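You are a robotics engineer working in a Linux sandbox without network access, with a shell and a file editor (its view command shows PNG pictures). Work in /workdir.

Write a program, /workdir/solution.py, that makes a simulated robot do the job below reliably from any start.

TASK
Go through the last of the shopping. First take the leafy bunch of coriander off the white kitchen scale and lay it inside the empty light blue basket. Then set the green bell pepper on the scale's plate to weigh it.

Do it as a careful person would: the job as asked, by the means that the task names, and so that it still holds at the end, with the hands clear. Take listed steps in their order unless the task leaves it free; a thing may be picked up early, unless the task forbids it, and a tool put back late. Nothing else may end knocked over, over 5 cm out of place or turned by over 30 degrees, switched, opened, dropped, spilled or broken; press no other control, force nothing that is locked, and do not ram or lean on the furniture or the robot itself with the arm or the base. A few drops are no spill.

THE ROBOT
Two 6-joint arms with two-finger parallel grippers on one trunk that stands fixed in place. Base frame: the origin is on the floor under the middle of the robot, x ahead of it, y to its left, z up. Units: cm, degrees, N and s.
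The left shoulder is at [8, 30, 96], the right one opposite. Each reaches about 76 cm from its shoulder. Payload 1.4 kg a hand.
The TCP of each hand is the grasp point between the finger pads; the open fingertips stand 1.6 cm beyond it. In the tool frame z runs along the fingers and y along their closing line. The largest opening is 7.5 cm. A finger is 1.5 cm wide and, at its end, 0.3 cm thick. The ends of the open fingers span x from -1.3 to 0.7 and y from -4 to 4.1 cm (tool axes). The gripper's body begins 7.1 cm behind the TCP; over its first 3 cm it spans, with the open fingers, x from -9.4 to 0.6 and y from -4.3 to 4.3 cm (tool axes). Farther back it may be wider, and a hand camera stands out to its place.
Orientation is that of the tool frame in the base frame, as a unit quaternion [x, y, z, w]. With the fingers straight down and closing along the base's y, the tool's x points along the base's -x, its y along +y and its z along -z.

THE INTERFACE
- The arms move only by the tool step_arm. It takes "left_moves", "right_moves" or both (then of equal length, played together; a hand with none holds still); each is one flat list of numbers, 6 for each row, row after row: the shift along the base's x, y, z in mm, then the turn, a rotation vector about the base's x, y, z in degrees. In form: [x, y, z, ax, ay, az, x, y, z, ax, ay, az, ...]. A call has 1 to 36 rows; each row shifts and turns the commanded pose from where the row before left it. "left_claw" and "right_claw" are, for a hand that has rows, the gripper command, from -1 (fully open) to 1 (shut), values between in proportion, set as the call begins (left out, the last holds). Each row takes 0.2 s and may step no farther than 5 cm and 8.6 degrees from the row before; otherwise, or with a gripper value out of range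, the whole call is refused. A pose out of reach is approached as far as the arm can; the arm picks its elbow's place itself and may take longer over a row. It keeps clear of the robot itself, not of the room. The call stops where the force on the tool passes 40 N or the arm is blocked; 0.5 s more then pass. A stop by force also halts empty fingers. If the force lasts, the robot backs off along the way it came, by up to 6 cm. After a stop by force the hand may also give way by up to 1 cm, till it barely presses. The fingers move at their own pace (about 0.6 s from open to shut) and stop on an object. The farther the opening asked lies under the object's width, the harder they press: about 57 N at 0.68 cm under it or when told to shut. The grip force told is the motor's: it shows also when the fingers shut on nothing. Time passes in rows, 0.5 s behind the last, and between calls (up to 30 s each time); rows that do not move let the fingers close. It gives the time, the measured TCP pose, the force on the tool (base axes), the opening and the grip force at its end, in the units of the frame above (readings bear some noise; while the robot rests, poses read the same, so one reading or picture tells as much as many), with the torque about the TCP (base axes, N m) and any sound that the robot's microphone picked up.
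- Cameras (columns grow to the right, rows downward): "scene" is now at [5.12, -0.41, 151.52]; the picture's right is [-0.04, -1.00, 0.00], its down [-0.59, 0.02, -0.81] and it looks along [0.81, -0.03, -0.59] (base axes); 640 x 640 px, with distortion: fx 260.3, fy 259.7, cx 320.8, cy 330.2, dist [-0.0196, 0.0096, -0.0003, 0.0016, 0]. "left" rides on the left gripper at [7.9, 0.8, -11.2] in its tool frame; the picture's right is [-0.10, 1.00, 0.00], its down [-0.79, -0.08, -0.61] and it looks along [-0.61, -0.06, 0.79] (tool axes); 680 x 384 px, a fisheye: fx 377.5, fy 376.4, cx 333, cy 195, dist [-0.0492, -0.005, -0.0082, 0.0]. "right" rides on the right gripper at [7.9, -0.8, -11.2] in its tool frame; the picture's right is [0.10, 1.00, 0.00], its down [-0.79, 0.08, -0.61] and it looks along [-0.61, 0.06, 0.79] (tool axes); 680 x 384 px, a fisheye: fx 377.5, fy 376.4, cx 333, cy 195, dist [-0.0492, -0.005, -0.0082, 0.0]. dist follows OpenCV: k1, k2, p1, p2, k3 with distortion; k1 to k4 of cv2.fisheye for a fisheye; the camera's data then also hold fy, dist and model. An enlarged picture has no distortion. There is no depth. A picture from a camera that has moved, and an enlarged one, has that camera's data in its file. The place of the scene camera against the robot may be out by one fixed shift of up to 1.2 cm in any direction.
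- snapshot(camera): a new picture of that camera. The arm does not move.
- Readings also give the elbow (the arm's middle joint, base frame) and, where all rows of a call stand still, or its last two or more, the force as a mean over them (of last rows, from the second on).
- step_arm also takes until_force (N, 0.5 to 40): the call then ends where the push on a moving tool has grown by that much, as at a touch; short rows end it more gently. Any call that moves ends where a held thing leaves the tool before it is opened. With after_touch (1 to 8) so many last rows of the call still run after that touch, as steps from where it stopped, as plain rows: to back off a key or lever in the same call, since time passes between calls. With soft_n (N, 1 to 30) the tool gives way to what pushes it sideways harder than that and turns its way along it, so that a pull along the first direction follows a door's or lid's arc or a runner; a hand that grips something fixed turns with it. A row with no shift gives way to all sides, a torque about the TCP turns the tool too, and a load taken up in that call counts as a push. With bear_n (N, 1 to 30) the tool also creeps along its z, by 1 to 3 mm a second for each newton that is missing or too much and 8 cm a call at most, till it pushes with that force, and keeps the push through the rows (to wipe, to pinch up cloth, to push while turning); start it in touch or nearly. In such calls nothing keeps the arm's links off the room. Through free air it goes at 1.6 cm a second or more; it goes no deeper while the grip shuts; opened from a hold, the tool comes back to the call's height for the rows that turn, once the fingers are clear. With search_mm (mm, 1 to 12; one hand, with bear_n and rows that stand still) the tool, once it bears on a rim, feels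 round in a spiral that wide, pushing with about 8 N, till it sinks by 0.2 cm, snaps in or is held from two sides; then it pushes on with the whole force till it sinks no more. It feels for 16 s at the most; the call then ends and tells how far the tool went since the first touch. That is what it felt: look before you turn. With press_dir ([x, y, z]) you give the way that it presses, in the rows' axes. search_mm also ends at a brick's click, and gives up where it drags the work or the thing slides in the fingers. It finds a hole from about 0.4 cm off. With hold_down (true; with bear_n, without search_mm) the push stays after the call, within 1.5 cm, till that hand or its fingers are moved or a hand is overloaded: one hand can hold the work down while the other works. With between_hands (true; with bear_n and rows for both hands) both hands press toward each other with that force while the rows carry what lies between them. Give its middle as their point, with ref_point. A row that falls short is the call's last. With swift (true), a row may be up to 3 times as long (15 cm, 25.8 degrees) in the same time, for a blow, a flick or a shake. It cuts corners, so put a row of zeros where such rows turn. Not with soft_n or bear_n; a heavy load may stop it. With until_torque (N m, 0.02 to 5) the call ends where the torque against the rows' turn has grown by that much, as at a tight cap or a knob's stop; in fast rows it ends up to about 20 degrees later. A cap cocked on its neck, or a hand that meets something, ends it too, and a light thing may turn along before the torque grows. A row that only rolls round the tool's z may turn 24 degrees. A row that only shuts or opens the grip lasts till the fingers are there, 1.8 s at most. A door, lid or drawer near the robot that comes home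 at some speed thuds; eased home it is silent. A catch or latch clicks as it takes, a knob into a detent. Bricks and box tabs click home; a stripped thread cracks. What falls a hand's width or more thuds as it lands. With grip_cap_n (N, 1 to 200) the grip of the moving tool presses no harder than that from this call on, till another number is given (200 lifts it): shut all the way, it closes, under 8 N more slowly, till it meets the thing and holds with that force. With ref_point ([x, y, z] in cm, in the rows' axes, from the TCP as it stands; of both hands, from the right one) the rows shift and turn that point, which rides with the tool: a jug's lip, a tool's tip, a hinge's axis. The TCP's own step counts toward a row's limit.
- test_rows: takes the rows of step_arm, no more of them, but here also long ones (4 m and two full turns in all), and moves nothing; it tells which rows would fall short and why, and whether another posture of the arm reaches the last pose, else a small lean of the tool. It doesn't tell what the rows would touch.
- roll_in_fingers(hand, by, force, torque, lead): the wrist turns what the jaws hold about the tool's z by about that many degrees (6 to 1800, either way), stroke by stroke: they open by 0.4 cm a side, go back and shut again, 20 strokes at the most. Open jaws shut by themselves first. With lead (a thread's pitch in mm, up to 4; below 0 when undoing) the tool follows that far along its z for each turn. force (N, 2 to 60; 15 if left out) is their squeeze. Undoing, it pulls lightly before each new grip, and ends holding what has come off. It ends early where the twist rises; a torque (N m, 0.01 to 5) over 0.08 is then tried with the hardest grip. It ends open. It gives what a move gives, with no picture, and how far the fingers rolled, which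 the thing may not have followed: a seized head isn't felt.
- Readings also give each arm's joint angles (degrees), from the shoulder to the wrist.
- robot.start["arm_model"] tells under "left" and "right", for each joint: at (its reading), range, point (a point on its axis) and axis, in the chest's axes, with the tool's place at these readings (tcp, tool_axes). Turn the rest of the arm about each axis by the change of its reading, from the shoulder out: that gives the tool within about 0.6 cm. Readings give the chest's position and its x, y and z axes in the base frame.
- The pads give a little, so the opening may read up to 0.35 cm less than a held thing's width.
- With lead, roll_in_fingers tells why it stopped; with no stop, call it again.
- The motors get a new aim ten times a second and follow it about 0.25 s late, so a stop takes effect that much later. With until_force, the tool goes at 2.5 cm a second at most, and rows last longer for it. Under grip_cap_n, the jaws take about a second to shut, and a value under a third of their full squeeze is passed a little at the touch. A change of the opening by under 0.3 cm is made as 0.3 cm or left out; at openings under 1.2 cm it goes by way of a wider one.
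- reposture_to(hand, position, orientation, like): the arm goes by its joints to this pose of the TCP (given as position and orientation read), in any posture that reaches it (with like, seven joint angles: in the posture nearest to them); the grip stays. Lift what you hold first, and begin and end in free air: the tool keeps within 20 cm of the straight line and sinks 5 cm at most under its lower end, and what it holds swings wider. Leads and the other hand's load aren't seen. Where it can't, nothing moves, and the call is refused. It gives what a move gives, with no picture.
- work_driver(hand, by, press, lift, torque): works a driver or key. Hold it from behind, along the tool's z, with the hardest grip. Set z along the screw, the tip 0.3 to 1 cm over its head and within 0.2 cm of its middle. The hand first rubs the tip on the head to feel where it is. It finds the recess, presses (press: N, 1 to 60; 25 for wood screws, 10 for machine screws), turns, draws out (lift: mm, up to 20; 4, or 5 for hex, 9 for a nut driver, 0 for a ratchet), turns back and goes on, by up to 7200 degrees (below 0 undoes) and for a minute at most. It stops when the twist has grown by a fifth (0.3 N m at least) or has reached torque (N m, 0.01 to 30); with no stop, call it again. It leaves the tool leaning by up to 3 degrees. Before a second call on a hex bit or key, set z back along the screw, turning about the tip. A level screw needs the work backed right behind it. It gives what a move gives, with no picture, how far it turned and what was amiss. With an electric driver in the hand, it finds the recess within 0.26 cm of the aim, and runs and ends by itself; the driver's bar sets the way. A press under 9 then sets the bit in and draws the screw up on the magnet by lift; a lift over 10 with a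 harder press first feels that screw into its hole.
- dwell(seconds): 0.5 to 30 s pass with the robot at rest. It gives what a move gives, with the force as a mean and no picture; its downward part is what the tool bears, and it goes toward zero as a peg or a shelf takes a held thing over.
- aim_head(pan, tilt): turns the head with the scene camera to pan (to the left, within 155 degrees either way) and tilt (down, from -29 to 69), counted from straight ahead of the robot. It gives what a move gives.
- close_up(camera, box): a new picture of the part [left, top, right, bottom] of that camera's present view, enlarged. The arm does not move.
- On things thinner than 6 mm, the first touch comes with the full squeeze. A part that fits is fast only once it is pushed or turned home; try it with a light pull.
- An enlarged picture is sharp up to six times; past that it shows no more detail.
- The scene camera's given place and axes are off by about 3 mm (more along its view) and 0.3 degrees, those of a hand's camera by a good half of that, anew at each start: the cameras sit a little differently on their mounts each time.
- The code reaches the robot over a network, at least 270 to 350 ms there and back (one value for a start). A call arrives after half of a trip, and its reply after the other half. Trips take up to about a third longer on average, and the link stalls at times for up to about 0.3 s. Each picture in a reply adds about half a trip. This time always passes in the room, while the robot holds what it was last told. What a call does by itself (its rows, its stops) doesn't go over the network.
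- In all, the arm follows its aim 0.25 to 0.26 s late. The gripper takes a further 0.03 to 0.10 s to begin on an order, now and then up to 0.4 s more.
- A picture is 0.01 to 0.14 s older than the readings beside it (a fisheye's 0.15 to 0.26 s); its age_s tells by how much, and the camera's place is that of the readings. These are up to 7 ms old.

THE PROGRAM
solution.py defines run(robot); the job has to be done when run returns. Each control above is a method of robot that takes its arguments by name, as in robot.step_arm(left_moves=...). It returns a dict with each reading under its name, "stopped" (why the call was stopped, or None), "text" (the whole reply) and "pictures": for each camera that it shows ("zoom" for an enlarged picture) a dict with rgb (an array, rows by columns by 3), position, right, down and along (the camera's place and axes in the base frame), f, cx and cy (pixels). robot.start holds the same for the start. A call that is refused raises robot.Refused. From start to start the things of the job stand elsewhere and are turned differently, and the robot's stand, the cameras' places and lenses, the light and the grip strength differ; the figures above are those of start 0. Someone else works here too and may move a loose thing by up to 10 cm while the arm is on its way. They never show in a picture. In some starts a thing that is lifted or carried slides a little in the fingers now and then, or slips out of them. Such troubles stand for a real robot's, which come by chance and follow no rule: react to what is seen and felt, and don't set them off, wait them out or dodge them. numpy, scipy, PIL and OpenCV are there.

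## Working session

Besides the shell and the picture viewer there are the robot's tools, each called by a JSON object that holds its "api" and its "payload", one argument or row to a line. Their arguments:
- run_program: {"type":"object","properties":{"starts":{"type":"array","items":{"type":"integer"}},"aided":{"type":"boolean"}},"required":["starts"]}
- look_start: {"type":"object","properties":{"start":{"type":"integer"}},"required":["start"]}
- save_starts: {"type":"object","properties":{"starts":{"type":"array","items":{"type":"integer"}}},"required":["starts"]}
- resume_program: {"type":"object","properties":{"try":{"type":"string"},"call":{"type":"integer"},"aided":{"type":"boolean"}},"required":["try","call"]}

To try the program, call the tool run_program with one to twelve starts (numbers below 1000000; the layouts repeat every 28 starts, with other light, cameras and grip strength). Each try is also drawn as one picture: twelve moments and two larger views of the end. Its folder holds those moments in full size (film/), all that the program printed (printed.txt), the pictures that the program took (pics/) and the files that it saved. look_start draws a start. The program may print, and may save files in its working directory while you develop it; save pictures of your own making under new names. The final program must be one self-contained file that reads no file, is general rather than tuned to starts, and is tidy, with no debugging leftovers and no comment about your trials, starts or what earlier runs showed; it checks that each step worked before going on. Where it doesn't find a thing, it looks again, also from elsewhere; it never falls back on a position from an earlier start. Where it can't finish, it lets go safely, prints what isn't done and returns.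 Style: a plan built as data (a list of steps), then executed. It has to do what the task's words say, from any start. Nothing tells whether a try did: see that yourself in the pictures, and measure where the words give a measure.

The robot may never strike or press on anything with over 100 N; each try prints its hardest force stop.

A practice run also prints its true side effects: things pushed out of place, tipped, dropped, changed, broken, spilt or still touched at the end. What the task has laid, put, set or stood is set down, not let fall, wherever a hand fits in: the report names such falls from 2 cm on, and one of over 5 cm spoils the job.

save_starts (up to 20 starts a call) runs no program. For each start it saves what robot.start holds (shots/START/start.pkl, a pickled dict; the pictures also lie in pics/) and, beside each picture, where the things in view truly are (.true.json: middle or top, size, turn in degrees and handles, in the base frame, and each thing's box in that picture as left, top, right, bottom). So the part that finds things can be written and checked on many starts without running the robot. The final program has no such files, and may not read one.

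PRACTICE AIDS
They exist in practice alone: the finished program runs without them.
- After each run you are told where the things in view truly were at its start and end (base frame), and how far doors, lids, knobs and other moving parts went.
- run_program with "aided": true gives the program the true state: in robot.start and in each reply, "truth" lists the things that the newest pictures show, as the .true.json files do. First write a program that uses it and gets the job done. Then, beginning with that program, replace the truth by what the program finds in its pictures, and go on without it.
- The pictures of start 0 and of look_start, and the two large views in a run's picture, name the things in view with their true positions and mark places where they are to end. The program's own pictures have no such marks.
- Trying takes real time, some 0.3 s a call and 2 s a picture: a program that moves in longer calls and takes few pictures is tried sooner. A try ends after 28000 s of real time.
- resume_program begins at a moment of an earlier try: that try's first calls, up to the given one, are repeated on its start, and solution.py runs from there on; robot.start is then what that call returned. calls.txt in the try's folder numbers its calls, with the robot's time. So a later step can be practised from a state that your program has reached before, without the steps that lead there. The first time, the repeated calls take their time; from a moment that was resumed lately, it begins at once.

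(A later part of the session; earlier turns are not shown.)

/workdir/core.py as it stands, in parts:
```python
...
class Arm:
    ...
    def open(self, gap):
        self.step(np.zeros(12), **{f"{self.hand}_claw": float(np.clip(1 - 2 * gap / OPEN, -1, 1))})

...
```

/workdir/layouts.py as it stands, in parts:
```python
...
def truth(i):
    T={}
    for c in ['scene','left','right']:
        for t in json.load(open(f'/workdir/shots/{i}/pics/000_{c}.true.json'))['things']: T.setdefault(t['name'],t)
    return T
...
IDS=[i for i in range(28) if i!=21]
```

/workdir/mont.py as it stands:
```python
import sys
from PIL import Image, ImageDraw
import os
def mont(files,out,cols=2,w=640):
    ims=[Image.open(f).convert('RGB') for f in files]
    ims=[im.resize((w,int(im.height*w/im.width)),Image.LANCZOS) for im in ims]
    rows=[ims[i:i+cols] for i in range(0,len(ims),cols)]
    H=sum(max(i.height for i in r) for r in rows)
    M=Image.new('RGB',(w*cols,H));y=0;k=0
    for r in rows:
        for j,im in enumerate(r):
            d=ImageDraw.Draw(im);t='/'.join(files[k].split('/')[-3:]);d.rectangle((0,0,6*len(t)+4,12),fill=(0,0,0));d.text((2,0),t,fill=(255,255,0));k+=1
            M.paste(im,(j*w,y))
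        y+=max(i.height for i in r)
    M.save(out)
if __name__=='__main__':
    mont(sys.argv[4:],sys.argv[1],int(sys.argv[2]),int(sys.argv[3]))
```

```bash
cd /workdir; for s in 4 14 16 5 10; do echo == $s; cat runs/008_start$s/log.txt | cut -c1-180 | grep -v "^ *[0-9]* *[0-9.]*     \(left\|right\)" | grep -v "SURVEY\| t: \|basket basket" | head -60; done
```

```text
== 4
  6  16.9 PRINT Done: raise the hands out of the head camera's way.
 12  24.2 spot [('coriander [55.61 -6.79 89.6 ] 272 ERR [0.61 0.31 0.1 ] 1.6', np.float64(0.12))]
 14  26.6 spot [('pepper [58.42 17.07 88.6 ] 34 ERR [ 0.02  0.17 -0.  ] 0.5', np.float64(0.07))]
 14  26.6 LEG right in_basket 3.2 0 [ 2.32  6.71  7.79 -0.11  0.06 -0.46  0.5   7.49 -1.3 ] 5s
 15  32.3 way clearance 4.4
 18  40.4 spot [('coriander [55.58 -6.95 89.6 ] 271 ERR [0.58 0.15 0.1 ] 1.3', np.float64(0.12))]
 19  40.4 peer coriander [55.14 -7.05 89.6 ] 269 ERR [0.14 0.05 0.1 ] -0.8 misfit 0.14
 21  44.0 peer coriander [55.3  -7.49 89.6 ] 261 ERR [ 0.3  -0.39  0.1 ] -9.2 misfit 0.48
 22  46.8 settled [-0.08 -0.03  0.1 ] 0.3 deg [ 18.65  58.93  28.82  84.75   3.98 108.58]
 23  46.8 peer coriander [55.23 -7.67 89.6 ] 264 ERR [ 0.23 -0.57  0.1 ] -5.6 misfit 0.46
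 24  49.5 settled [-0.08  0.01 -0.21] 0.8 deg [ 18.81  57.94  37.79  77.47   2.07 106.9 ]
 27  56.2 HELD est-true [ 0.27 -0.47 -0.05] axis est [ 0.04 -1.   -0.01] yaw est -87.9 true -90.0 tilt 1
 27  56.2 way clearance 1.5
 31  64.2 HELD est-true [ 0.02 -0.99  0.12] axis est [-0.38 -0.93 -0.02] yaw est -112.1 true -114.0 tilt 20
 34  71.2 settled [-0.06 -0.02 -0.11] 0.2 deg [-20.94  37.04  76.04  53.87   1.28  91.96]
 38  77.9 peer None misfit 0.58
 38  77.9 way clearance 0.4
 45  91.1 spot [('pepper [58.28 16.79 88.6 ] 33 ERR [-0.12 -0.11 -0.  ] 0.2', np.float64(0.07))]
 47  93.8 spot [('coriander [ 54.83 -41.89  88.2 ] 245 ERR [ 1.33 -0.49  0.1 ] 1.3', np.float64(0.35))]
 47  93.8 PRINT Done: lay the coriander in the basket.
 53 102.5 spot [('pepper [58.3  16.79 88.6 ] 33 ERR [-0.1  -0.11 -0.  ] 0.4', np.float64(0.07))]
 55 105.3 spot [('coriander [ 54.84 -41.88  88.2 ] 246 ERR [ 1.34 -0.48  0.1 ] 1.5', np.float64(0.35))]
 55 105.3 LEG left on_plate 1.7 0 [ -1.05 -37.59  -4.35  -0.6   -0.03   0.03  -0.16  -0.4   -3.82] 3s
 56 110.8 way clearance 4.6
 59 118.5 spot []
 60 118.5 peer pepper [59.57 16.13 88.6 ] 37 ERR [ 1.17 -0.77 -0.  ] 4.1 misfit 0.07
 62 122.3 peer pepper [59.07 16.47 88.6 ] 38 ERR [ 0.67 -0.43 -0.  ] 4.8 misfit 0.09
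 63 124.7 settled [ 0.01 -0.07  0.04] 0.5 deg [-20.34  43.47  63.68  46.28  27.78 -52.02]
 64 124.7 peer pepper [58.97 16.69 88.6 ] 39 ERR [ 0.57 -0.21 -0.  ] 5.6 misfit 0.09
 67 129.8 settled [-0.02 -0.1   0.18] 0.4 deg [-19.5   46.05  65.33  42.05  27.68 -51.85]
 70 136.5 HELD est-true [ 0.61 -0.34  0.09] axis est [ 0.8   0.6  -0.01] yaw est 37.1 true 32.0 tilt 19
 70 136.5 way clearance 7.8
 73 143.8 scale scale [53.   -9.67 86.  ] 0 ERR [ 0.   -0.07] 0.0
 74 143.8 HELD est-true [ 0.28 -1.56  1.62] axis est [ 0.9  -0.42  0.08] yaw est -25.2 true -29.0 tilt 23
 79 152.0 settled [ 0.06 -0.11  0.23] 0.4 deg [-38.6   60.15  36.83  41.01   1.12 -10.28]
 83 158.3 peer pepper [ 55.84 -10.27  90.4 ] -37 ERR [ 0.74 -2.17 -0.  ] -3.2 misfit 0.13
 83 158.3 way clearance 0.8
 90 173.6 spot [('pepper [55.4  -7.39 90.4 ] -31 ERR [ 0.    0.21 -0.  ] -0.6', np.float64(0.08))]
 92 176.2 spot [('coriander [ 54.82 -41.85  88.2 ] 246 ERR [ 1.32 -0.45  0.1 ] 1.6', np.float64(0.35))]
 92 176.2 PRINT Done: set the pepper on the scale's plate.
== 14
  6  17.6 PRINT Done: raise the hands out of the head camera's way.
 12  25.4 spot [('coriander [49.99 -6.83 89.6 ] 272 ERR [-0.01 -0.13  0.1 ] 1.7', np.float64(0.13))]
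 14  27.9 spot [('pepper [63.43 20.83 88.6 ] 302 ERR [-0.47  0.13 -0.  ] -1.2', np.float64(0.08))]
 14  27.9 LEG right in_basket 2.1 180 [  0.76  -5.34  -4.46   0.07  -0.05  -0.23  -0.51 -11.58  -0.9 ] 3s
 15  33.7 way clearance 5.5
 18  42.2 spot [('coriander [49.99 -7.05 89.6 ] 271 ERR [-0.01 -0.35  0.1 ] 0.7', np.float64(0.12))]
 19  42.2 peer coriander [50.27 -5.92 89.6 ] 271 ERR [0.27 0.78 0.1 ] 1.5 misfit 0.20
 21  46.0 peer coriander [50.12 -5.89 89.6 ] 271 ERR [0.12 0.81 0.1 ] 0.8 misfit 0.22
 23  50.1 settled [ 0.08 -0.01  0.12] 0.2 deg [ 32.    58.68  27.11  85.64   3.58 -60.25]
 24  50.1 peer coriander [50.15 -5.98 89.6 ] 271 ERR [0.15 0.72 0.1 ] 1.4 misfit 0.23
 26  54.2 settled [0.03 0.05 0.23] 0.2 deg [ 32.25  55.77  39.39  75.98   2.88 -59.72]
 29  60.6 HELD est-true [0.04 0.63 0.21] axis est [ 0.03 -1.   -0.01] yaw est -88.2 true -93.0 tilt 1
 29  60.6 way clearance 1.6
 33  71.0 HELD est-true [ 0.42 -0.45  0.53] axis est [-0.74  0.51 -0.43] yaw est 145.5 true 144.0 tilt 30
 36  79.9 settled [ 0.06 -0.09  0.18] 0.4 deg [-25.85  36.72  73.65  57.29   0.26  56.92]
 40  86.9 peer coriander [ 49.17 -45.81  88.2 ] 97 ERR [ 0.37 -0.71  0.1 ] 0.1 misfit 0.25
 40  86.9 way clearance 1.0
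 47  99.9 spot [('coriander [ 48.64 -44.88  88.2 ] 460 ERR [-0.16  0.22  0.1 ] 2.7', np.float64(0.24))]
 49 103.2 spot [('pepper [63.5  21.25 88.6 ] 302 ERR [-0.4   0.55 -0.  ] -1.4', np.float64(0.08))]
 49 103.2 PRINT Done: lay the coriander in the basket.
 55 111.4 spot [('coriander [ 48.63 -44.88  88.2 ] 100 ERR [-0.17  0.22  0.1 ] 2.8', np.float64(0.25))]
 57 114.7 spot [('pepper [63.51 21.25 88.6 ] 302 ERR [-0.39  0.55 -0.  ] -1.2', np.float64(0.08))]
 57 114.7 LEG left on_plate 1.0 0 [  1.35 -27.68  10.69  -0.6    0.     0.01  -0.31   0.48  -1.43] 3s
 58 119.9 way clearance 5.7
 61 127.0 spot [('pepper [63.5  21.29 88.6 ] 300 ERR [-0.4   0.59 -0.  ] -2.9', np.float64(0.08))]
 62 127.0 peer pepper [66.   19.37 88.6 ] 303 ERR [ 2.1  -1.33 -0.  ] -0.5 misfit 0.09
 64 131.4 peer pepper [65.4  19.47 88.6 ] 303 ERR [ 1.5  -1.23 -0.  ] -0.3 misfit 0.13
 66 135.3 settled [ 0.11 -0.03  0.07] 0.4 deg [ -9.17  55.82  40.49  52.65 -12.2   47.24]
 67 135.3 peer pepper [65.17 19.61 88.6 ] 302 ERR [ 1.27 -1.09 -0.  ] -0.8 misfit 0.12
 71 142.3 settled [ 0.17 -0.08  0.82] 0.9 deg [ -9.16  58.75  39.7   50.43 -12.36  47.64]
 74 149.1 HELD est-true [ 1.81 -0.99  0.34] axis est [ 0.55 -0.83  0.  ] yaw est -56.4 true -60.0 tilt 21
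 74 149.1 way clearance 8.0
 77 157.0 scale scale [48.34 -9.67 86.  ] 0 ERR [ 0.34 -0.47] 0.0
 78 157.0 HELD est-true [ 0.42 -2.48  0.54] axis est [ 0.33 -0.94  0.02] yaw est -70.6 true -75.0 tilt 19
 83 166.3 settled [-0.   -0.01  0.14] 0.4 deg [-43.31  56.28  39.17  51.26  -1.99  31.08]
 87 172.9 peer pepper [50.7  -9.98 90.4 ] -75 ERR [ 0.3  -2.58 -0.  ] -0.1 misfit 0.14
 87 172.9 way clearance 0.7
 94 188.6 spot [('coriander [ 49.32 -45.56  88.2 ] 460 ERR [ 0.52 -0.46  0.1 ] 2.7', np.float64(0.25))]
 96 191.4 spot [('pepper [52.26 -7.35 90.4 ] 278 ERR [ 0.36 -0.05 -0.  ] -7.5', np.float64(0.07))]
 96 191.4 PRINT Done: set the pepper on the scale's plate.
== 16
  6  18.5 PRINT Done: raise the hands out of the head camera's way.
 12  26.1 spot [('coriander [50.7 -0.9 89.6] 272 ERR [ 0.7 -0.2  0.1] 2.3', np.float64(0.13))]
 14  28.4 spot [('pepper [60.1  28.62 88.6 ] 183 ERR [ 0.8  -0.08 -0.  ] 1.3', np.float64(0.08))]
 14  28.4 LEG right in_basket 3.0 0 [ 9.84 -0.5   6.94  0.9  -0.05  0.1  -0.5  -3.75 -0.81] 4s
 15  33.8 way clearance 5.7
 18  42.5 spot [('coriander [50.58 -1.05 89.6 ] 272 ERR [ 0.58 -0.35  0.1 ] 1.6', np.float64(0.09))]
 19  42.5 peer coriander [50.45  0.25 89.6 ] 265 ERR [0.45 0.95 0.1 ] -4.8 misfit 0.11
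 21  46.0 peer coriander [50.74 -0.04 89.6 ] 265 ERR [0.74 0.66 0.1 ] -5.0 misfit 0.15
 25  52.6 settled [ 0.83  0.48 -0.13] 2.7 deg [ 29.03  56.21  33.82  80.91  -1.95 107.47]
 26  52.6 peer coriander [50.52 -0.11 89.6 ] 266 ERR [0.52 0.59 0.1 ] -4.3 misfit 0.16
 28  57.0 settled [ 0.03 -0.03  0.16] 0.3 deg [ 28.42  57.02  38.42  78.84   0.21 107.63]
 31  64.0 HELD est-true [0.64 0.96 0.68] axis est [ 0.18 -0.98 -0.03] yaw est -79.5 true -74.0 tilt 4
 31  64.0 way clearance 1.5
 35  72.5 HELD est-true [ 1.2  -0.45  0.44] axis est [ 0.85 -0.34  0.41] yaw est -22.0 true -17.0 tilt 19
 38  79.6 settled [-0.11  0.02 -0.04] 0.2 deg [-10.84  42.87  64.27  73.1    2.74  -4.2 ]
 42  85.8 peer None misfit 0.53
 42  85.8 way clearance 0.5
 49  99.4 spot [('pepper [60.07 28.99 88.6 ] 183 ERR [ 0.77  0.29 -0.  ] 1.2', np.float64(0.08))]
 51 102.4 spot []
 53 104.8 spot [('pepper [111.15 -57.41  88.6 ] 248 ERR [ 51.85 -86.11   0.  ] 66.0', np.float64(0.24))]
 55 107.3 spot []
 59 112.1 spot []
 61 114.9 spot [('pepper [111.33 -57.64  88.6 ] 242 ERR [ 52.03 -86.34  -0.  ] 60.4', np.float64(0.23))]
 65 121.2 spot []
 69 126.4 spot []
 71 129.1 spot [('pepper [111.34 -57.69  88.6 ] 242 ERR [ 52.04 -86.39  -0.  ] 60.2', np.float64(0.21))]
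 71 129.1 PRINT Done: lay the coriander in the basket.
 77 138.3 spot [('pepper [60.08 28.99 88.6 ] 183 ERR [ 0.78  0.29 -0.  ] 1.1', np.float64(0.08))]
 79 141.2 spot []
 81 143.8 spot [('pepper [111.23 -57.44  88.6 ] 246 ERR [ 51.93 -86.14   0.  ] 64.0', np.float64(0.25))]
 83 146.5 spot []
 83 146.5 LEG left on_plate 0.4 180 [  0.03 -21.78  -0.38   0.73  -0.02   0.01   0.72   0.     1.85] 3s
 84 151.6 way clearance 6.4
 87 158.5 spot [('pepper [60.16 28.96 88.6 ] 183 ERR [0.86 0.26 0.  ] 0.6', np.float64(0.07))]
 88 158.5 peer pepper [59.56 28.5  88.6 ] 183 ERR [ 0.26 -0.2  -0.  ] 1.0 misfit 0.14
 90 162.0 peer pepper [59.41 28.48 88.6 ] 180 ERR [ 0.11 -0.22 -0.  ] -1.9 misfit 0.16
 93 167.1 settled [ 0.15 -0.01 -0.02] 0.1 deg [-1.34 50.73 47.36 60.21 -0.47 -1.67]
 94 167.1 peer pepper [59.39 28.7  88.6 ] 177 ERR [ 0.09 -0.   -0.  ] -5.4 misfit 0.15
 98 173.4 settled [ 0.12  0.02 -0.03] 0.1 deg [-1.25 52.   51.79 54.43 -0.86  2.09]
101 179.0 HELD est-true [ 0.06  0.1  -0.01] axis est [-1.    0.06  0.01] yaw est 176.5 true -177.0 tilt 20
101 179.0 way clearance 7.7
104 186.6 scale scale [47.69 -3.11 86.  ] 0 ERR [-0.31  0.09] 0.0
105 186.6 HELD est-true [ 0.09 -0.38  0.81] axis est [-0.82  0.58 -0.04] yaw est 144.9 true 152.0 tilt 20
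109 194.0 settled [ 0.13 -0.05  0.19] 0.4 deg [-37.02  56.58  37.44  62.49   0.05  -0.47]
113 201.0 peer pepper [50.2  -3.76 90.4 ] 136 ERR [ 0.1  -0.86 -0.  ] -14.2 misfit 0.10
113 201.0 way clearance 0.5
120 216.0 spot [('pepper [50.58 -2.76 90.4 ] 141 ERR [ 0.18 -0.06  0.  ] -1.8', np.float64(0.07))]
122 218.7 spot []
124 221.1 spot [('pepper [110.75 -57.78  88.6 ] 250 ERR [ 60.35 -55.08  -1.8 ] 107.1', np.float64(0.24))]
124 221.1 PRINT Done: set the pepper on the scale's plate.
== 5
  6  17.4 PRINT Done: raise the hands out of the head camera's way.
 12  24.4 spot [('coriander [57.38  0.39 89.6 ] 271 ERR [ 1.28 -0.11  0.1 ] 1.1', np.float64(0.14)), ('pepper [79.04 16.86 88.6 ] 205 ERR [ 1.44  0.06 -0.  ] 1.5', np.float64(0.1))
 12  24.4 LEG right in_basket 6.8 180 [ -7.2  -40.73 -15.34  -6.11   0.13  -0.09   0.3   -7.31   0.92] 14s
 13  37.6 way clearance 3.1
 16  46.1 spot [('coriander [57.43  0.36 89.6 ] -88 ERR [ 1.33 -0.14  0.1 ] 1.5', np.float64(0.15)), ('pepper [79.02 16.83 88.6 ] 205 ERR [ 1.42  0.03 -0.  ] 1.9', np.float64(0.1))
 17  46.1 peer None misfit 0.10
 17  46.1 PRINT Trying again: the coriander is not where it was.
 18  49.0 way clearance 3.1
 25  63.0 spot [('coriander [57.39  0.4  89.6 ] 271 ERR [ 1.29 -0.1   0.1 ] 1.1', np.float64(0.13)), ('pepper [79.03 16.85 88.6 ] 204 ERR [ 1.43  0.05 -0.  ] 1.5', np.float64(0.1))
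 25  63.0 LEG right in_basket 7.0 180 [-13.18 -39.34 -13.38  -5.69   0.15  -0.29   0.39  -0.53  -1.17] 12s
 26  76.8 way clearance 2.7
 29  85.0 spot [('coriander [57.51  0.33 89.6 ] 273 ERR [ 1.41 -0.17  0.1 ] 2.6', np.float64(0.15)), ('pepper [79.01 16.83 88.6 ] 205 ERR [ 1.41  0.03 -0.  ] 1.7', np.float64(0.1))
 30  85.0 peer coriander [56.26  0.42 89.6 ] 270 ERR [ 0.16 -0.08  0.1 ] -0.2 misfit 0.33
 32  89.6 peer coriander [56.13 -0.41 89.6 ] 270 ERR [ 0.03 -0.91  0.1 ] -0.1 misfit 0.14
 36  96.0 settled [ 0.    0.03 -0.42] 0.6 deg [ 31.55  57.29  38.59  49.22  23.11 -43.31]
 37  96.0 peer coriander [56.93  0.84 89.6 ] 270 ERR [0.83 0.34 0.1 ] 0.0 misfit 0.45
 39 100.3 settled [-0.03 -0.02 -0.14] 0.2 deg [ 32.54  62.16  36.71  44.02  22.74 -47.04]
 42 106.5 HELD est-true [0.11 0.4  0.28] axis est [-0.13 -0.99 -0.01] yaw est -97.6 true -94.0 tilt 1
 42 106.5 way clearance 1.5
 46 114.5 HELD est-true [-0.09  0.43 -0.34] axis est [-0.29 -0.94 -0.16] yaw est -107.0 true -103.0 tilt 14
 50 123.1 settled [ 0.03 -0.04 -0.07] 0.2 deg [  1.28  42.47  72.7   37.96  37.78 -60.86]
 54 129.5 peer coriander [ 57.98 -26.65  88.2 ] 260 ERR [0.88 0.95 0.1 ] 7.3 misfit 0.32
 54 129.5 way clearance 0.5
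== 10
  6  17.0 PRINT Done: raise the hands out of the head camera's way.
```

```bash
cd /workdir; R=runs/008_start23/pics; python3 mont.py view/a.png 3 600 $R/023_zoom.png $R/024_right.png $R/086_right.png $R/092_right.png $R/097_right.png $R/096_zoom.png $R/141_left.png $R/148_left.png $R/161_left.png; python3 - <<'E'
import pickle
D=pickle.load(open('/workdir/runs/008_start23/data.pkl','rb'))
for d in D:
    for n,t in d['truth'].items():
        if 'pepper' in n or ('cori' in n and d['n']<100): print(d['n'],d['tag'],{k:v for k,v in t.items() if k!='box'})
E
```

```text
19 peer {'name': 'coriander bunch', 'centre': [55.0, -1.7, 89.5], 'size': [19.2, 4.1, 3.4], 'yaw': -90.0, 'tilt': 1, 'foot_top_z': [87.6, 91.3]}
19 peer {'name': 'green pepper', 'centre': [59.1, 23.0, 88.6], 'size': [9.1, 5.5, 5.4], 'yaw': 177.0, 'tilt': 20, 'foot_top_z': [84.5, 92.7]}
34 peer {'name': 'coriander bunch', 'centre': [55.0, -1.7, 89.5], 'size': [19.2, 4.1, 3.4], 'yaw': -90.0, 'tilt': 1, 'foot_top_z': [87.6, 91.3]}
34 peer {'name': 'green pepper', 'centre': [59.1, 23.0, 88.6], 'size': [9.1, 5.5, 5.4], 'yaw': 177.0, 'tilt': 20, 'foot_top_z': [84.5, 92.7]}
49 peer {'name': 'coriander bunch', 'centre': [55.0, -1.7, 89.5], 'size': [19.2, 4.1, 3.4], 'yaw': -90.0, 'tilt': 1, 'foot_top_z': [87.6, 91.3]}
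49 peer {'name': 'green pepper', 'centre': [59.1, 23.0, 88.6], 'size': [9.1, 5.5, 5.4], 'yaw': 177.0, 'tilt': 20, 'foot_top_z': [84.5, 92.7]}
64 peer {'name': 'coriander bunch', 'centre': [55.0, -1.7, 89.5], 'size': [19.2, 4.1, 3.4], 'yaw': -90.0, 'tilt': 1, 'foot_top_z': [87.6, 91.3]}
64 peer {'name': 'green pepper', 'centre': [59.1, 23.0, 88.6], 'size': [9.1, 5.5, 5.4], 'yaw': 177.0, 'tilt': 20, 'foot_top_z': [84.5, 92.7]}
66 peer {'name': 'coriander bunch', 'centre': [55.0, -1.7, 89.5], 'size': [19.2, 4.1, 3.4], 'yaw': -90.0, 'tilt': 1, 'foot_top_z': [87.6, 91.3]}
66 peer {'name': 'green pepper', 'centre': [59.1, 23.0, 88.6], 'size': [9.1, 5.5, 5.4], 'yaw': 177.0, 'tilt': 20, 'foot_top_z': [84.5, 92.7]}
69 peer {'name': 'coriander bunch', 'centre': [55.0, -1.7, 89.5], 'size': [19.2, 4.1, 3.4], 'yaw': -90.0, 'tilt': 1, 'foot_top_z': [87.6, 91.3]}
69 peer {'name': 'green pepper', 'centre': [59.1, 23.0, 88.6], 'size': [9.1, 5.5, 5.4], 'yaw': 177.0, 'tilt': 20, 'foot_top_z': [84.5, 92.7]}
74 held {'name': 'coriander bunch', 'centre': [54.9, -1.8, 92.9], 'size': [19.2, 4.1, 3.4], 'yaw': -90.0, 'tilt': 0, 'foot_top_z': [91.1, 94.7]}
74 held {'name': 'green pepper', 'centre': [59.1, 23.0, 88.6], 'size': [9.1, 5.5, 5.4], 'yaw': 177.0, 'tilt': 20, 'foot_top_z': [84.5, 92.7]}
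77 site {'name': 'coriander bunch', 'centre': [55.3, -17.5, 101.4], 'size': [19.2, 4.1, 3.4], 'yaw': -117.0, 'tilt': 44, 'foot_top_z': [93.4, 109.4]}
77 site {'name': 'green pepper', 'centre': [59.1, 23.0, 88.6], 'size': [9.1, 5.5, 5.4], 'yaw': 177.0, 'tilt': 20, 'foot_top_z': [84.5, 92.7]}
78 held {'name': 'coriander bunch', 'centre': [55.3, -17.5, 101.4], 'size': [19.2, 4.1, 3.4], 'yaw': -117.0, 'tilt': 44, 'foot_top_z': [93.4, 109.4]}
78 held {'name': 'green pepper', 'centre': [59.1, 23.0, 88.6], 'size': [9.1, 5.5, 5.4], 'yaw': 177.0, 'tilt': 20, 'foot_top_z': [84.5, 92.7]}
81 site {'name': 'coriander bunch', 'centre': [52.0, -23.5, 99.1], 'size': [19.2, 4.1, 3.4], 'yaw': -134.0, 'tilt': 47, 'foot_top_z': [90.7, 107.4]}
81 site {'name': 'green pepper', 'centre': [59.1, 23.0, 88.6], 'size': [9.1, 5.5, 5.4], 'yaw': 177.0, 'tilt': 20, 'foot_top_z': [84.5, 92.7]}
82 held {'name': 'coriander bunch', 'centre': [52.0, -23.5, 99.1], 'size': [19.2, 4.1, 3.4], 'yaw': -134.0, 'tilt': 47, 'foot_top_z': [90.7, 107.4]}
82 held {'name': 'green pepper', 'centre': [59.1, 23.0, 88.6], 'size': [9.1, 5.5, 5.4], 'yaw': 177.0, 'tilt': 20, 'foot_top_z': [84.5, 92.7]}
89 peer {'name': 'coriander bunch', 'centre': [44.3, -26.0, 88.1], 'size': [19.2, 4.1, 3.4], 'yaw': -164.0, 'tilt': 1, 'foot_top_z': [86.2, 89.9]}
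89 peer {'name': 'green pepper', 'centre': [59.1, 23.0, 88.6], 'size': [9.1, 5.5, 5.4], 'yaw': 177.0, 'tilt': 20, 'foot_top_z': [84.5, 92.7]}
111 peer {'name': 'green pepper', 'centre': [59.1, 23.0, 88.6], 'size': [9.1, 5.5, 5.4], 'yaw': 177.0, 'tilt': 20, 'foot_top_z': [84.5, 92.7]}
113 peer {'name': 'green pepper', 'centre': [59.1, 23.0, 88.6], 'size': [9.1, 5.5, 5.4], 'yaw': 177.0, 'tilt': 20, 'foot_top_z': [84.5, 92.7]}
118 peer {'name': 'green pepper', 'centre': [59.1, 23.0, 88.6], 'size': [9.1, 5.5, 5.4], 'yaw': 177.0, 'tilt': 20, 'foot_top_z': [84.5, 92.7]}
124 held {'name': 'green pepper', 'centre': [58.8, 23.0, 90.9], 'size': [9.1, 5.5, 5.4], 'yaw': 167.0, 'tilt': 20, 'foot_top_z': [86.7, 95.2]}
127 site {'name': 'green pepper', 'centre': [55.2, -0.8, 93.3], 'size': [9.1, 5.5, 5.4], 'yaw': 160.0, 'tilt': 18, 'foot_top_z': [89.4, 97.2]}
128 held {'name': 'green pepper', 'centre': [55.2, -0.8, 93.3], 'size': [9.1, 5.5, 5.4], 'yaw': 160.0, 'tilt': 18, 'foot_top_z': [89.4, 97.2]}
136 peer {'name': 'green pepper', 'centre': [54.6, -2.2, 90.4], 'size': [9.1, 5.5, 5.4], 'yaw': 160.0, 'tilt': 20, 'foot_top_z': [86.3, 94.5]}
150 peer {'name': 'green pepper', 'centre': [55.1, 0.1, 90.4], 'size': [9.1, 5.5, 5.4], 'yaw': 162.0, 'tilt': 24, 'foot_top_z': [86.7, 94.2]}
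152 peer {'name': 'green pepper', 'centre': [55.1, 0.1, 90.4], 'size': [9.1, 5.5, 5.4], 'yaw': 162.0, 'tilt': 24, 'foot_top_z': [86.7, 94.2]}
155 peer {'name': 'green pepper', 'centre': [55.1, 0.1, 90.4], 'size': [9.1, 5.5, 5.4], 'yaw': 162.0, 'tilt': 24, 'foot_top_z': [86.7, 94.2]}
159 held {'name': 'green pepper', 'centre': [54.9, 0.2, 92.2], 'size': [9.1, 5.5, 5.4], 'yaw': 161.0, 'tilt': 24, 'foot_top_z': [88.5, 95.8]}
162 site {'name': 'green pepper', 'centre': [54.7, -1.7, 91.0], 'size': [9.1, 5.5, 5.4], 'yaw': 155.0, 'tilt': 26, 'foot_top_z': [87.3, 94.8]}
163 held {'name': 'green pepper', 'centre': [54.7, -1.7, 91.0], 'size': [9.1, 5.5, 5.4], 'yaw': 155.0, 'tilt': 26, 'foot_top_z': [87.3, 94.8]}
172 peer {'name': 'green pepper', 'centre': [54.2, -2.2, 90.4], 'size': [9.1, 5.5, 5.4], 'yaw': 154.0, 'tilt': 24, 'foot_top_z': [86.7, 94.2]}
186 peer {'name': 'green pepper', 'centre': [57.3, 0.8, 90.5], 'size': [9.1, 5.5, 5.4], 'yaw': 142.0, 'tilt': 97, 'foot_top_z': [86.2, 94.9]}
201 peer {'name': 'green pepper', 'centre': [57.3, 0.8, 90.5], 'size': [9.1, 5.5, 5.4], 'yaw': 142.0, 'tilt': 97, 'foot_top_z': [86.2, 94.9]}
216 peer {'name': 'green pepper', 'centre': [57.3, 0.8, 90.5], 'size': [9.1, 5.5, 5.4], 'yaw': 142.0, 'tilt': 97, 'foot_top_z': [86.2, 94.9]}
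231 peer {'name': 'green pepper', 'centre': [57.3, 0.8, 90.5], 'size': [9.1, 5.5, 5.4], 'yaw': 142.0, 'tilt': 97, 'foot_top_z': [86.2, 94.9]}
246 peer {'name': 'green pepper', 'centre': [57.3, 0.8, 90.5], 'size': [9.1, 5.5, 5.4], 'yaw': 142.0, 'tilt': 97, 'foot_top_z': [86.2, 94.9]}
```

View /workdir/view/a.png

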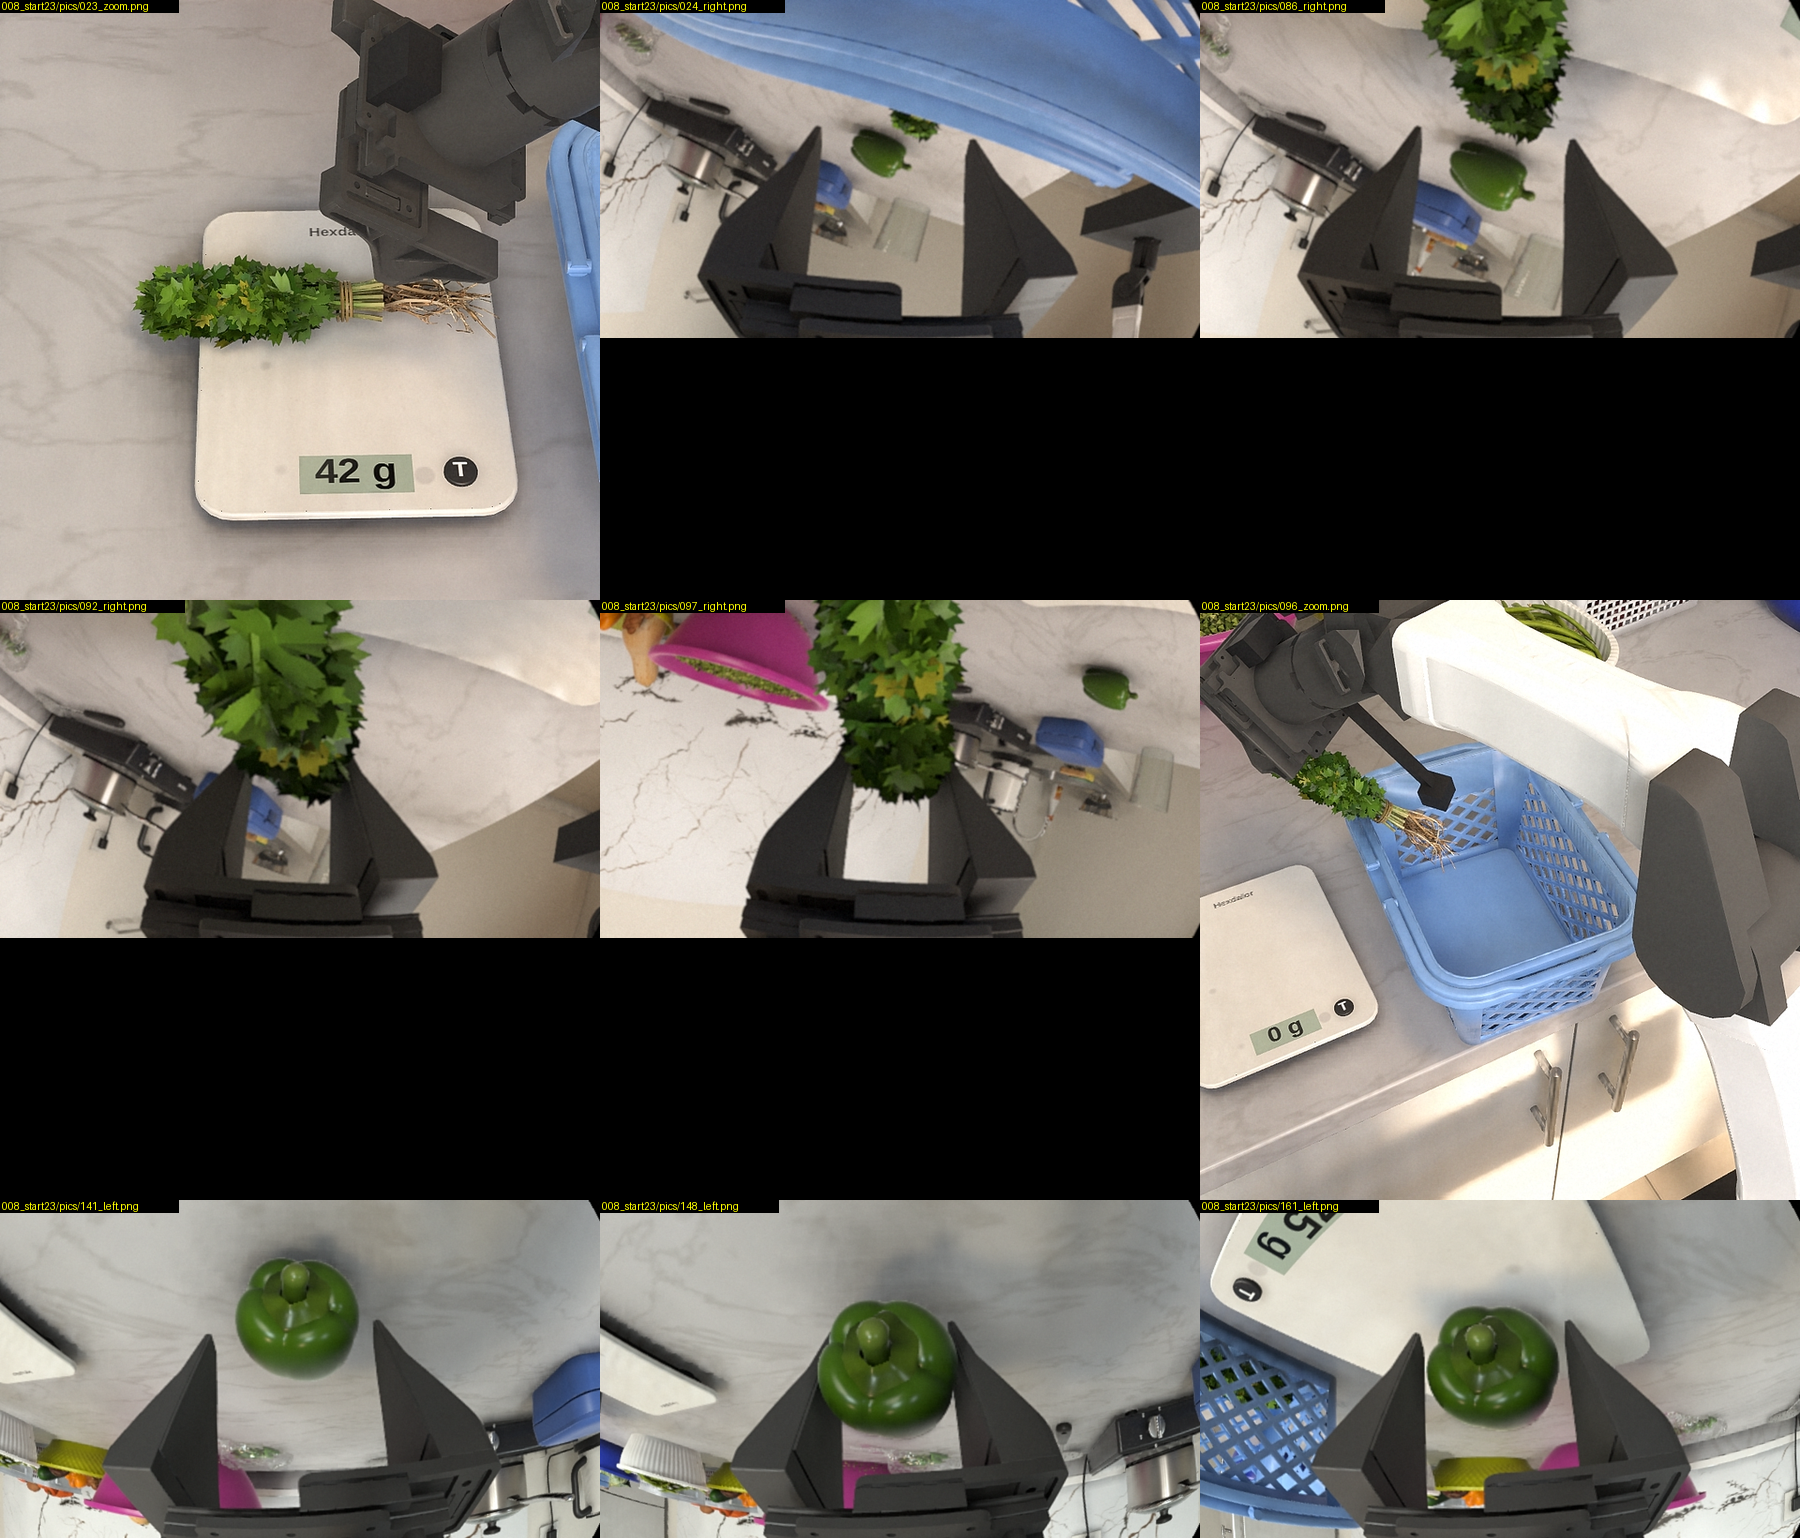

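```bash
cd /workdir; cat layouts.py tplan.py; python3 - <<'E'
from layouts import *
for i in IDS:
    T=truth(i)
    f=lambda n:'(%5.1f,%5.1f) %4.0f'%(*T[n].get('centre',T[n].get('top'))[:2],T[n]['yaw']) if n in T else 'none'
    print('%2d'%i,'scale',f('kitchen scale'),'cor',f('coriander bunch'),'basket',f('blue basket'),'pep',f('green pepper'))
E
```

```text
import json,numpy as np
def truth(i):
    T={}
    for c in ['scene','left','right']:
        for t in json.load(open(f'/workdir/shots/{i}/pics/000_{c}.true.json'))['things']: T.setdefault(t['name'],t)
    return T
def room_from(C,T):
    r=C.Room()
    cen=lambda t: np.array(t.get('centre',t.get('top')),float)
    for n,k in [('coriander bunch',C.CORIANDER),('green pepper',C.PEPPER)]:
        if n in T: r.things[k]=C.Thing(k,cen(T[n]),T[n]['yaw'])
    if 'blue basket' in T: r.things[C.BASKET]=C.Thing(C.BASKET,np.r_[cen(T['blue basket'])[:2],86],T['blue basket']['yaw'])
    if 'kitchen scale pan' in T:
        t=T['kitchen scale pan'];a=np.radians(t['yaw']+90)
        r.things[C.SCALE]=C.Thing(C.SCALE,np.r_[cen(t)[:2]-1.8*np.array([np.cos(a),np.sin(a)]),86],t['yaw']+90)
    return r
IDS=[i for i in range(28) if i!=21]
import core as C, time, sys
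from core import *
from layouts import *
np.set_printoptions(precision=1,suppress=True,linewidth=220)
PARK={h:np.array([55*s,-15,85,70,0,0.]) for h,s in HANDS.items()}
def sim(room,kind,site):
    for n in range(3):
        t0=time.time();leg=choose_leg(room,kind,site,3+4*n);t1=time.time();h=leg.hand;th=room.things[kind]
        c1,pose,grip=pick_cost(room,h,th,leg.facing,*leg.values[:4])
        c2,pose2,laid=lay_cost(room,h,kind,tuple(g[None] for g in grip),leg.site,*leg.values[4:,None])
        pose2=(pose2[0][0],pose2[1][0])
        del room.things[kind]
        load=np.c_[spread(grip,kind.balls[:,:3]),kind.balls[:,3]]
        a=nearest_posture(h,(pose[0]+3*Z,pose[1]));b=nearest_posture(h,(pose2[0]+2*Z,pose2[1]))
        way,cl=plan_way(room,h,a,b,kind.width,load);t2=time.time()
        cw=way_clearance(room,h,way,kind.width,load)[0].min(-1)
        ends=way_clearance(room,h,way[[0,-1]],kind.width,load)[0].min(-1)
        print('  ',h,leg.site.__name__,'%.1f = %.1f + %.1f'%(leg.cost,c1,c2[0]),leg.values,'way %.1f rim %.1f'%(cl,cw[pose_of(h,way)[0][:,2]>97].min(initial=9)),ends,'top %.0f'%pose_of(h,way)[0][:,2].max(),'t %.1f %.1f'%(t1-t0,t2-t1))
        room.things[kind]=Thing(kind,laid.centre[0],laid.yaw[0])
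        if leg.site is site: break
for i in (map(int,sys.argv[1:]) if sys.argv[1:] else IDS):
    room=room_from(C,truth(i));print(i,end='')
    sim(room,CORIANDER,in_basket)
 0 scale ( 53.0, -4.1)  -90 cor ( 55.0, -1.6)  -90 basket ( 56.1,-40.6)   91 pep ( 62.7, 29.2)   37
 1 scale ( 58.0, -0.5)  -90 cor ( 60.0,  2.0)  -90 basket ( 59.3,-39.5)   90 pep ( 76.6, 17.4)  -87
 2 scale ( 58.0, 18.1)  -90 cor ( 60.0, 20.6)  -90 basket ( 60.7,-13.2)  111 pep ( 62.8, 44.7)  -54
 3 scale ( 48.0,-12.9)  -90 cor ( 50.0,-10.4)  -90 basket ( 45.0,-52.1)  -11 pep ( 43.6, 12.8)  135
 4 scale ( 53.0, -9.6)  -90 cor ( 55.0, -7.1)  -90 basket ( 51.1,-41.8)   68 pep ( 58.4, 16.9)   33
 5 scale ( 54.1, -2.0)  -90 cor ( 56.1,  0.5)  -90 basket ( 55.6,-27.3)  -96 pep ( 77.6, 16.8) -157
 6 scale ( 53.0,  6.9)  -90 cor ( 55.0,  9.4)  -90 basket ( 48.8,-24.4)  -13 pep ( 53.2, 36.6)   24
 7 scale none cor ( 44.1,  5.5)  -90 basket ( 44.5,-28.6) -172 pep ( 61.3, 18.8)  -18
 8 scale ( 53.0,  6.6)  -90 cor ( 55.0,  9.1)  -90 basket ( 52.5,-29.1)   83 pep ( 66.6, 34.9)    7
 9 scale ( 53.0, 16.5)  -90 cor ( 55.0, 19.0)  -90 basket ( 57.1,-13.3) -179 pep ( 65.7, 40.6)  121
10 scale ( 48.0, 26.8)  -90 cor ( 50.0, 29.3)  -90 basket ( 49.5,-10.0)   33 pep ( 71.0, 45.2)  107
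11 scale ( 51.3,  3.0)  -90 cor ( 53.3,  5.5)  -90 basket ( 47.2,-34.0)  -87 pep ( 55.1, 21.6)  140
12 scale ( 58.0, 21.0)  -90 cor ( 60.0, 23.5)  -90 basket ( 62.1,-10.9)  -19 pep ( 62.1, 52.5)   11
13 scale ( 58.0,  9.2)  -90 cor ( 60.0, 11.7)  -90 basket ( 64.0,-14.3)  -11 pep ( 70.1, 39.7)   57
14 scale ( 48.0, -9.2)  -90 cor ( 50.0, -6.7)  -90 basket ( 47.3,-46.3)   97 pep ( 63.9, 20.7)  -57
15 scale ( 53.0, -8.4)  -90 cor ( 55.0, -5.9)  -90 basket ( 49.5,-45.0)   71 pep ( 48.1, 17.9)   35
16 scale ( 48.0, -3.2)  -90 cor ( 50.0, -0.7)  -90 basket ( 45.1,-37.7)   -7 pep ( 59.3, 28.7) -178
17 scale ( 53.0, 24.5)  -90 cor ( 55.0, 27.0)  -90 basket ( 59.5, -5.2)  112 pep ( 55.1, 46.8) -173
18 scale ( 48.0,  9.6)  -90 cor ( 50.0, 12.1)  -90 basket ( 47.6,-30.8)  -98 pep ( 45.4, 40.5)   60
19 scale ( 58.0, 10.9)  -90 cor ( 60.0, 13.4)  -90 basket ( 51.5,-29.1)   89 pep ( 61.2, 39.7)  -74
20 scale ( 58.0, 18.4)  -90 cor ( 60.0, 20.9)  -90 basket ( 57.6,-11.3)  -11 pep ( 66.8, 52.3)  143
22 scale ( 58.0, 12.6)  -90 cor ( 60.0, 15.1)  -90 basket ( 65.3,-14.4) -141 pep ( 67.2, 40.2) -135
23 scale ( 53.0, -4.2)  -90 cor ( 55.0, -1.7)  -90 basket ( 46.6,-25.0)  180 pep ( 59.1, 23.0)  177
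24 scale ( 53.0, 25.0)  -90 cor ( 55.0, 27.5)  -90 basket ( 58.0,-13.9)  179 pep ( 66.9, 46.2)  -55
25 scale ( 53.0, 13.2)  -90 cor ( 55.0, 15.7)  -90 basket ( 58.1,-10.3)    6 pep ( 65.3, 30.1)   42
26 scale ( 46.7,  3.0)  -90 cor ( 48.7,  5.5)  -90 basket ( 45.9,-31.0)  -86 pep ( 53.5, 25.2)  105
27 scale ( 48.0,  7.9)  -90 cor ( 50.0, 10.4)  -90 basket ( 44.0,-28.0)   89 pep ( 65.2, 22.5)  114
```

```bash
cd /workdir; python3 mont.py view/a.png 3 600 shots/2/pics/000_scene.png shots/12/pics/000_scene.png shots/9/pics/000_scene.png shots/13/pics/000_scene.png shots/8/pics/000_scene.png shots/10/pics/000_scene.png; nproc
```

```text
2
```

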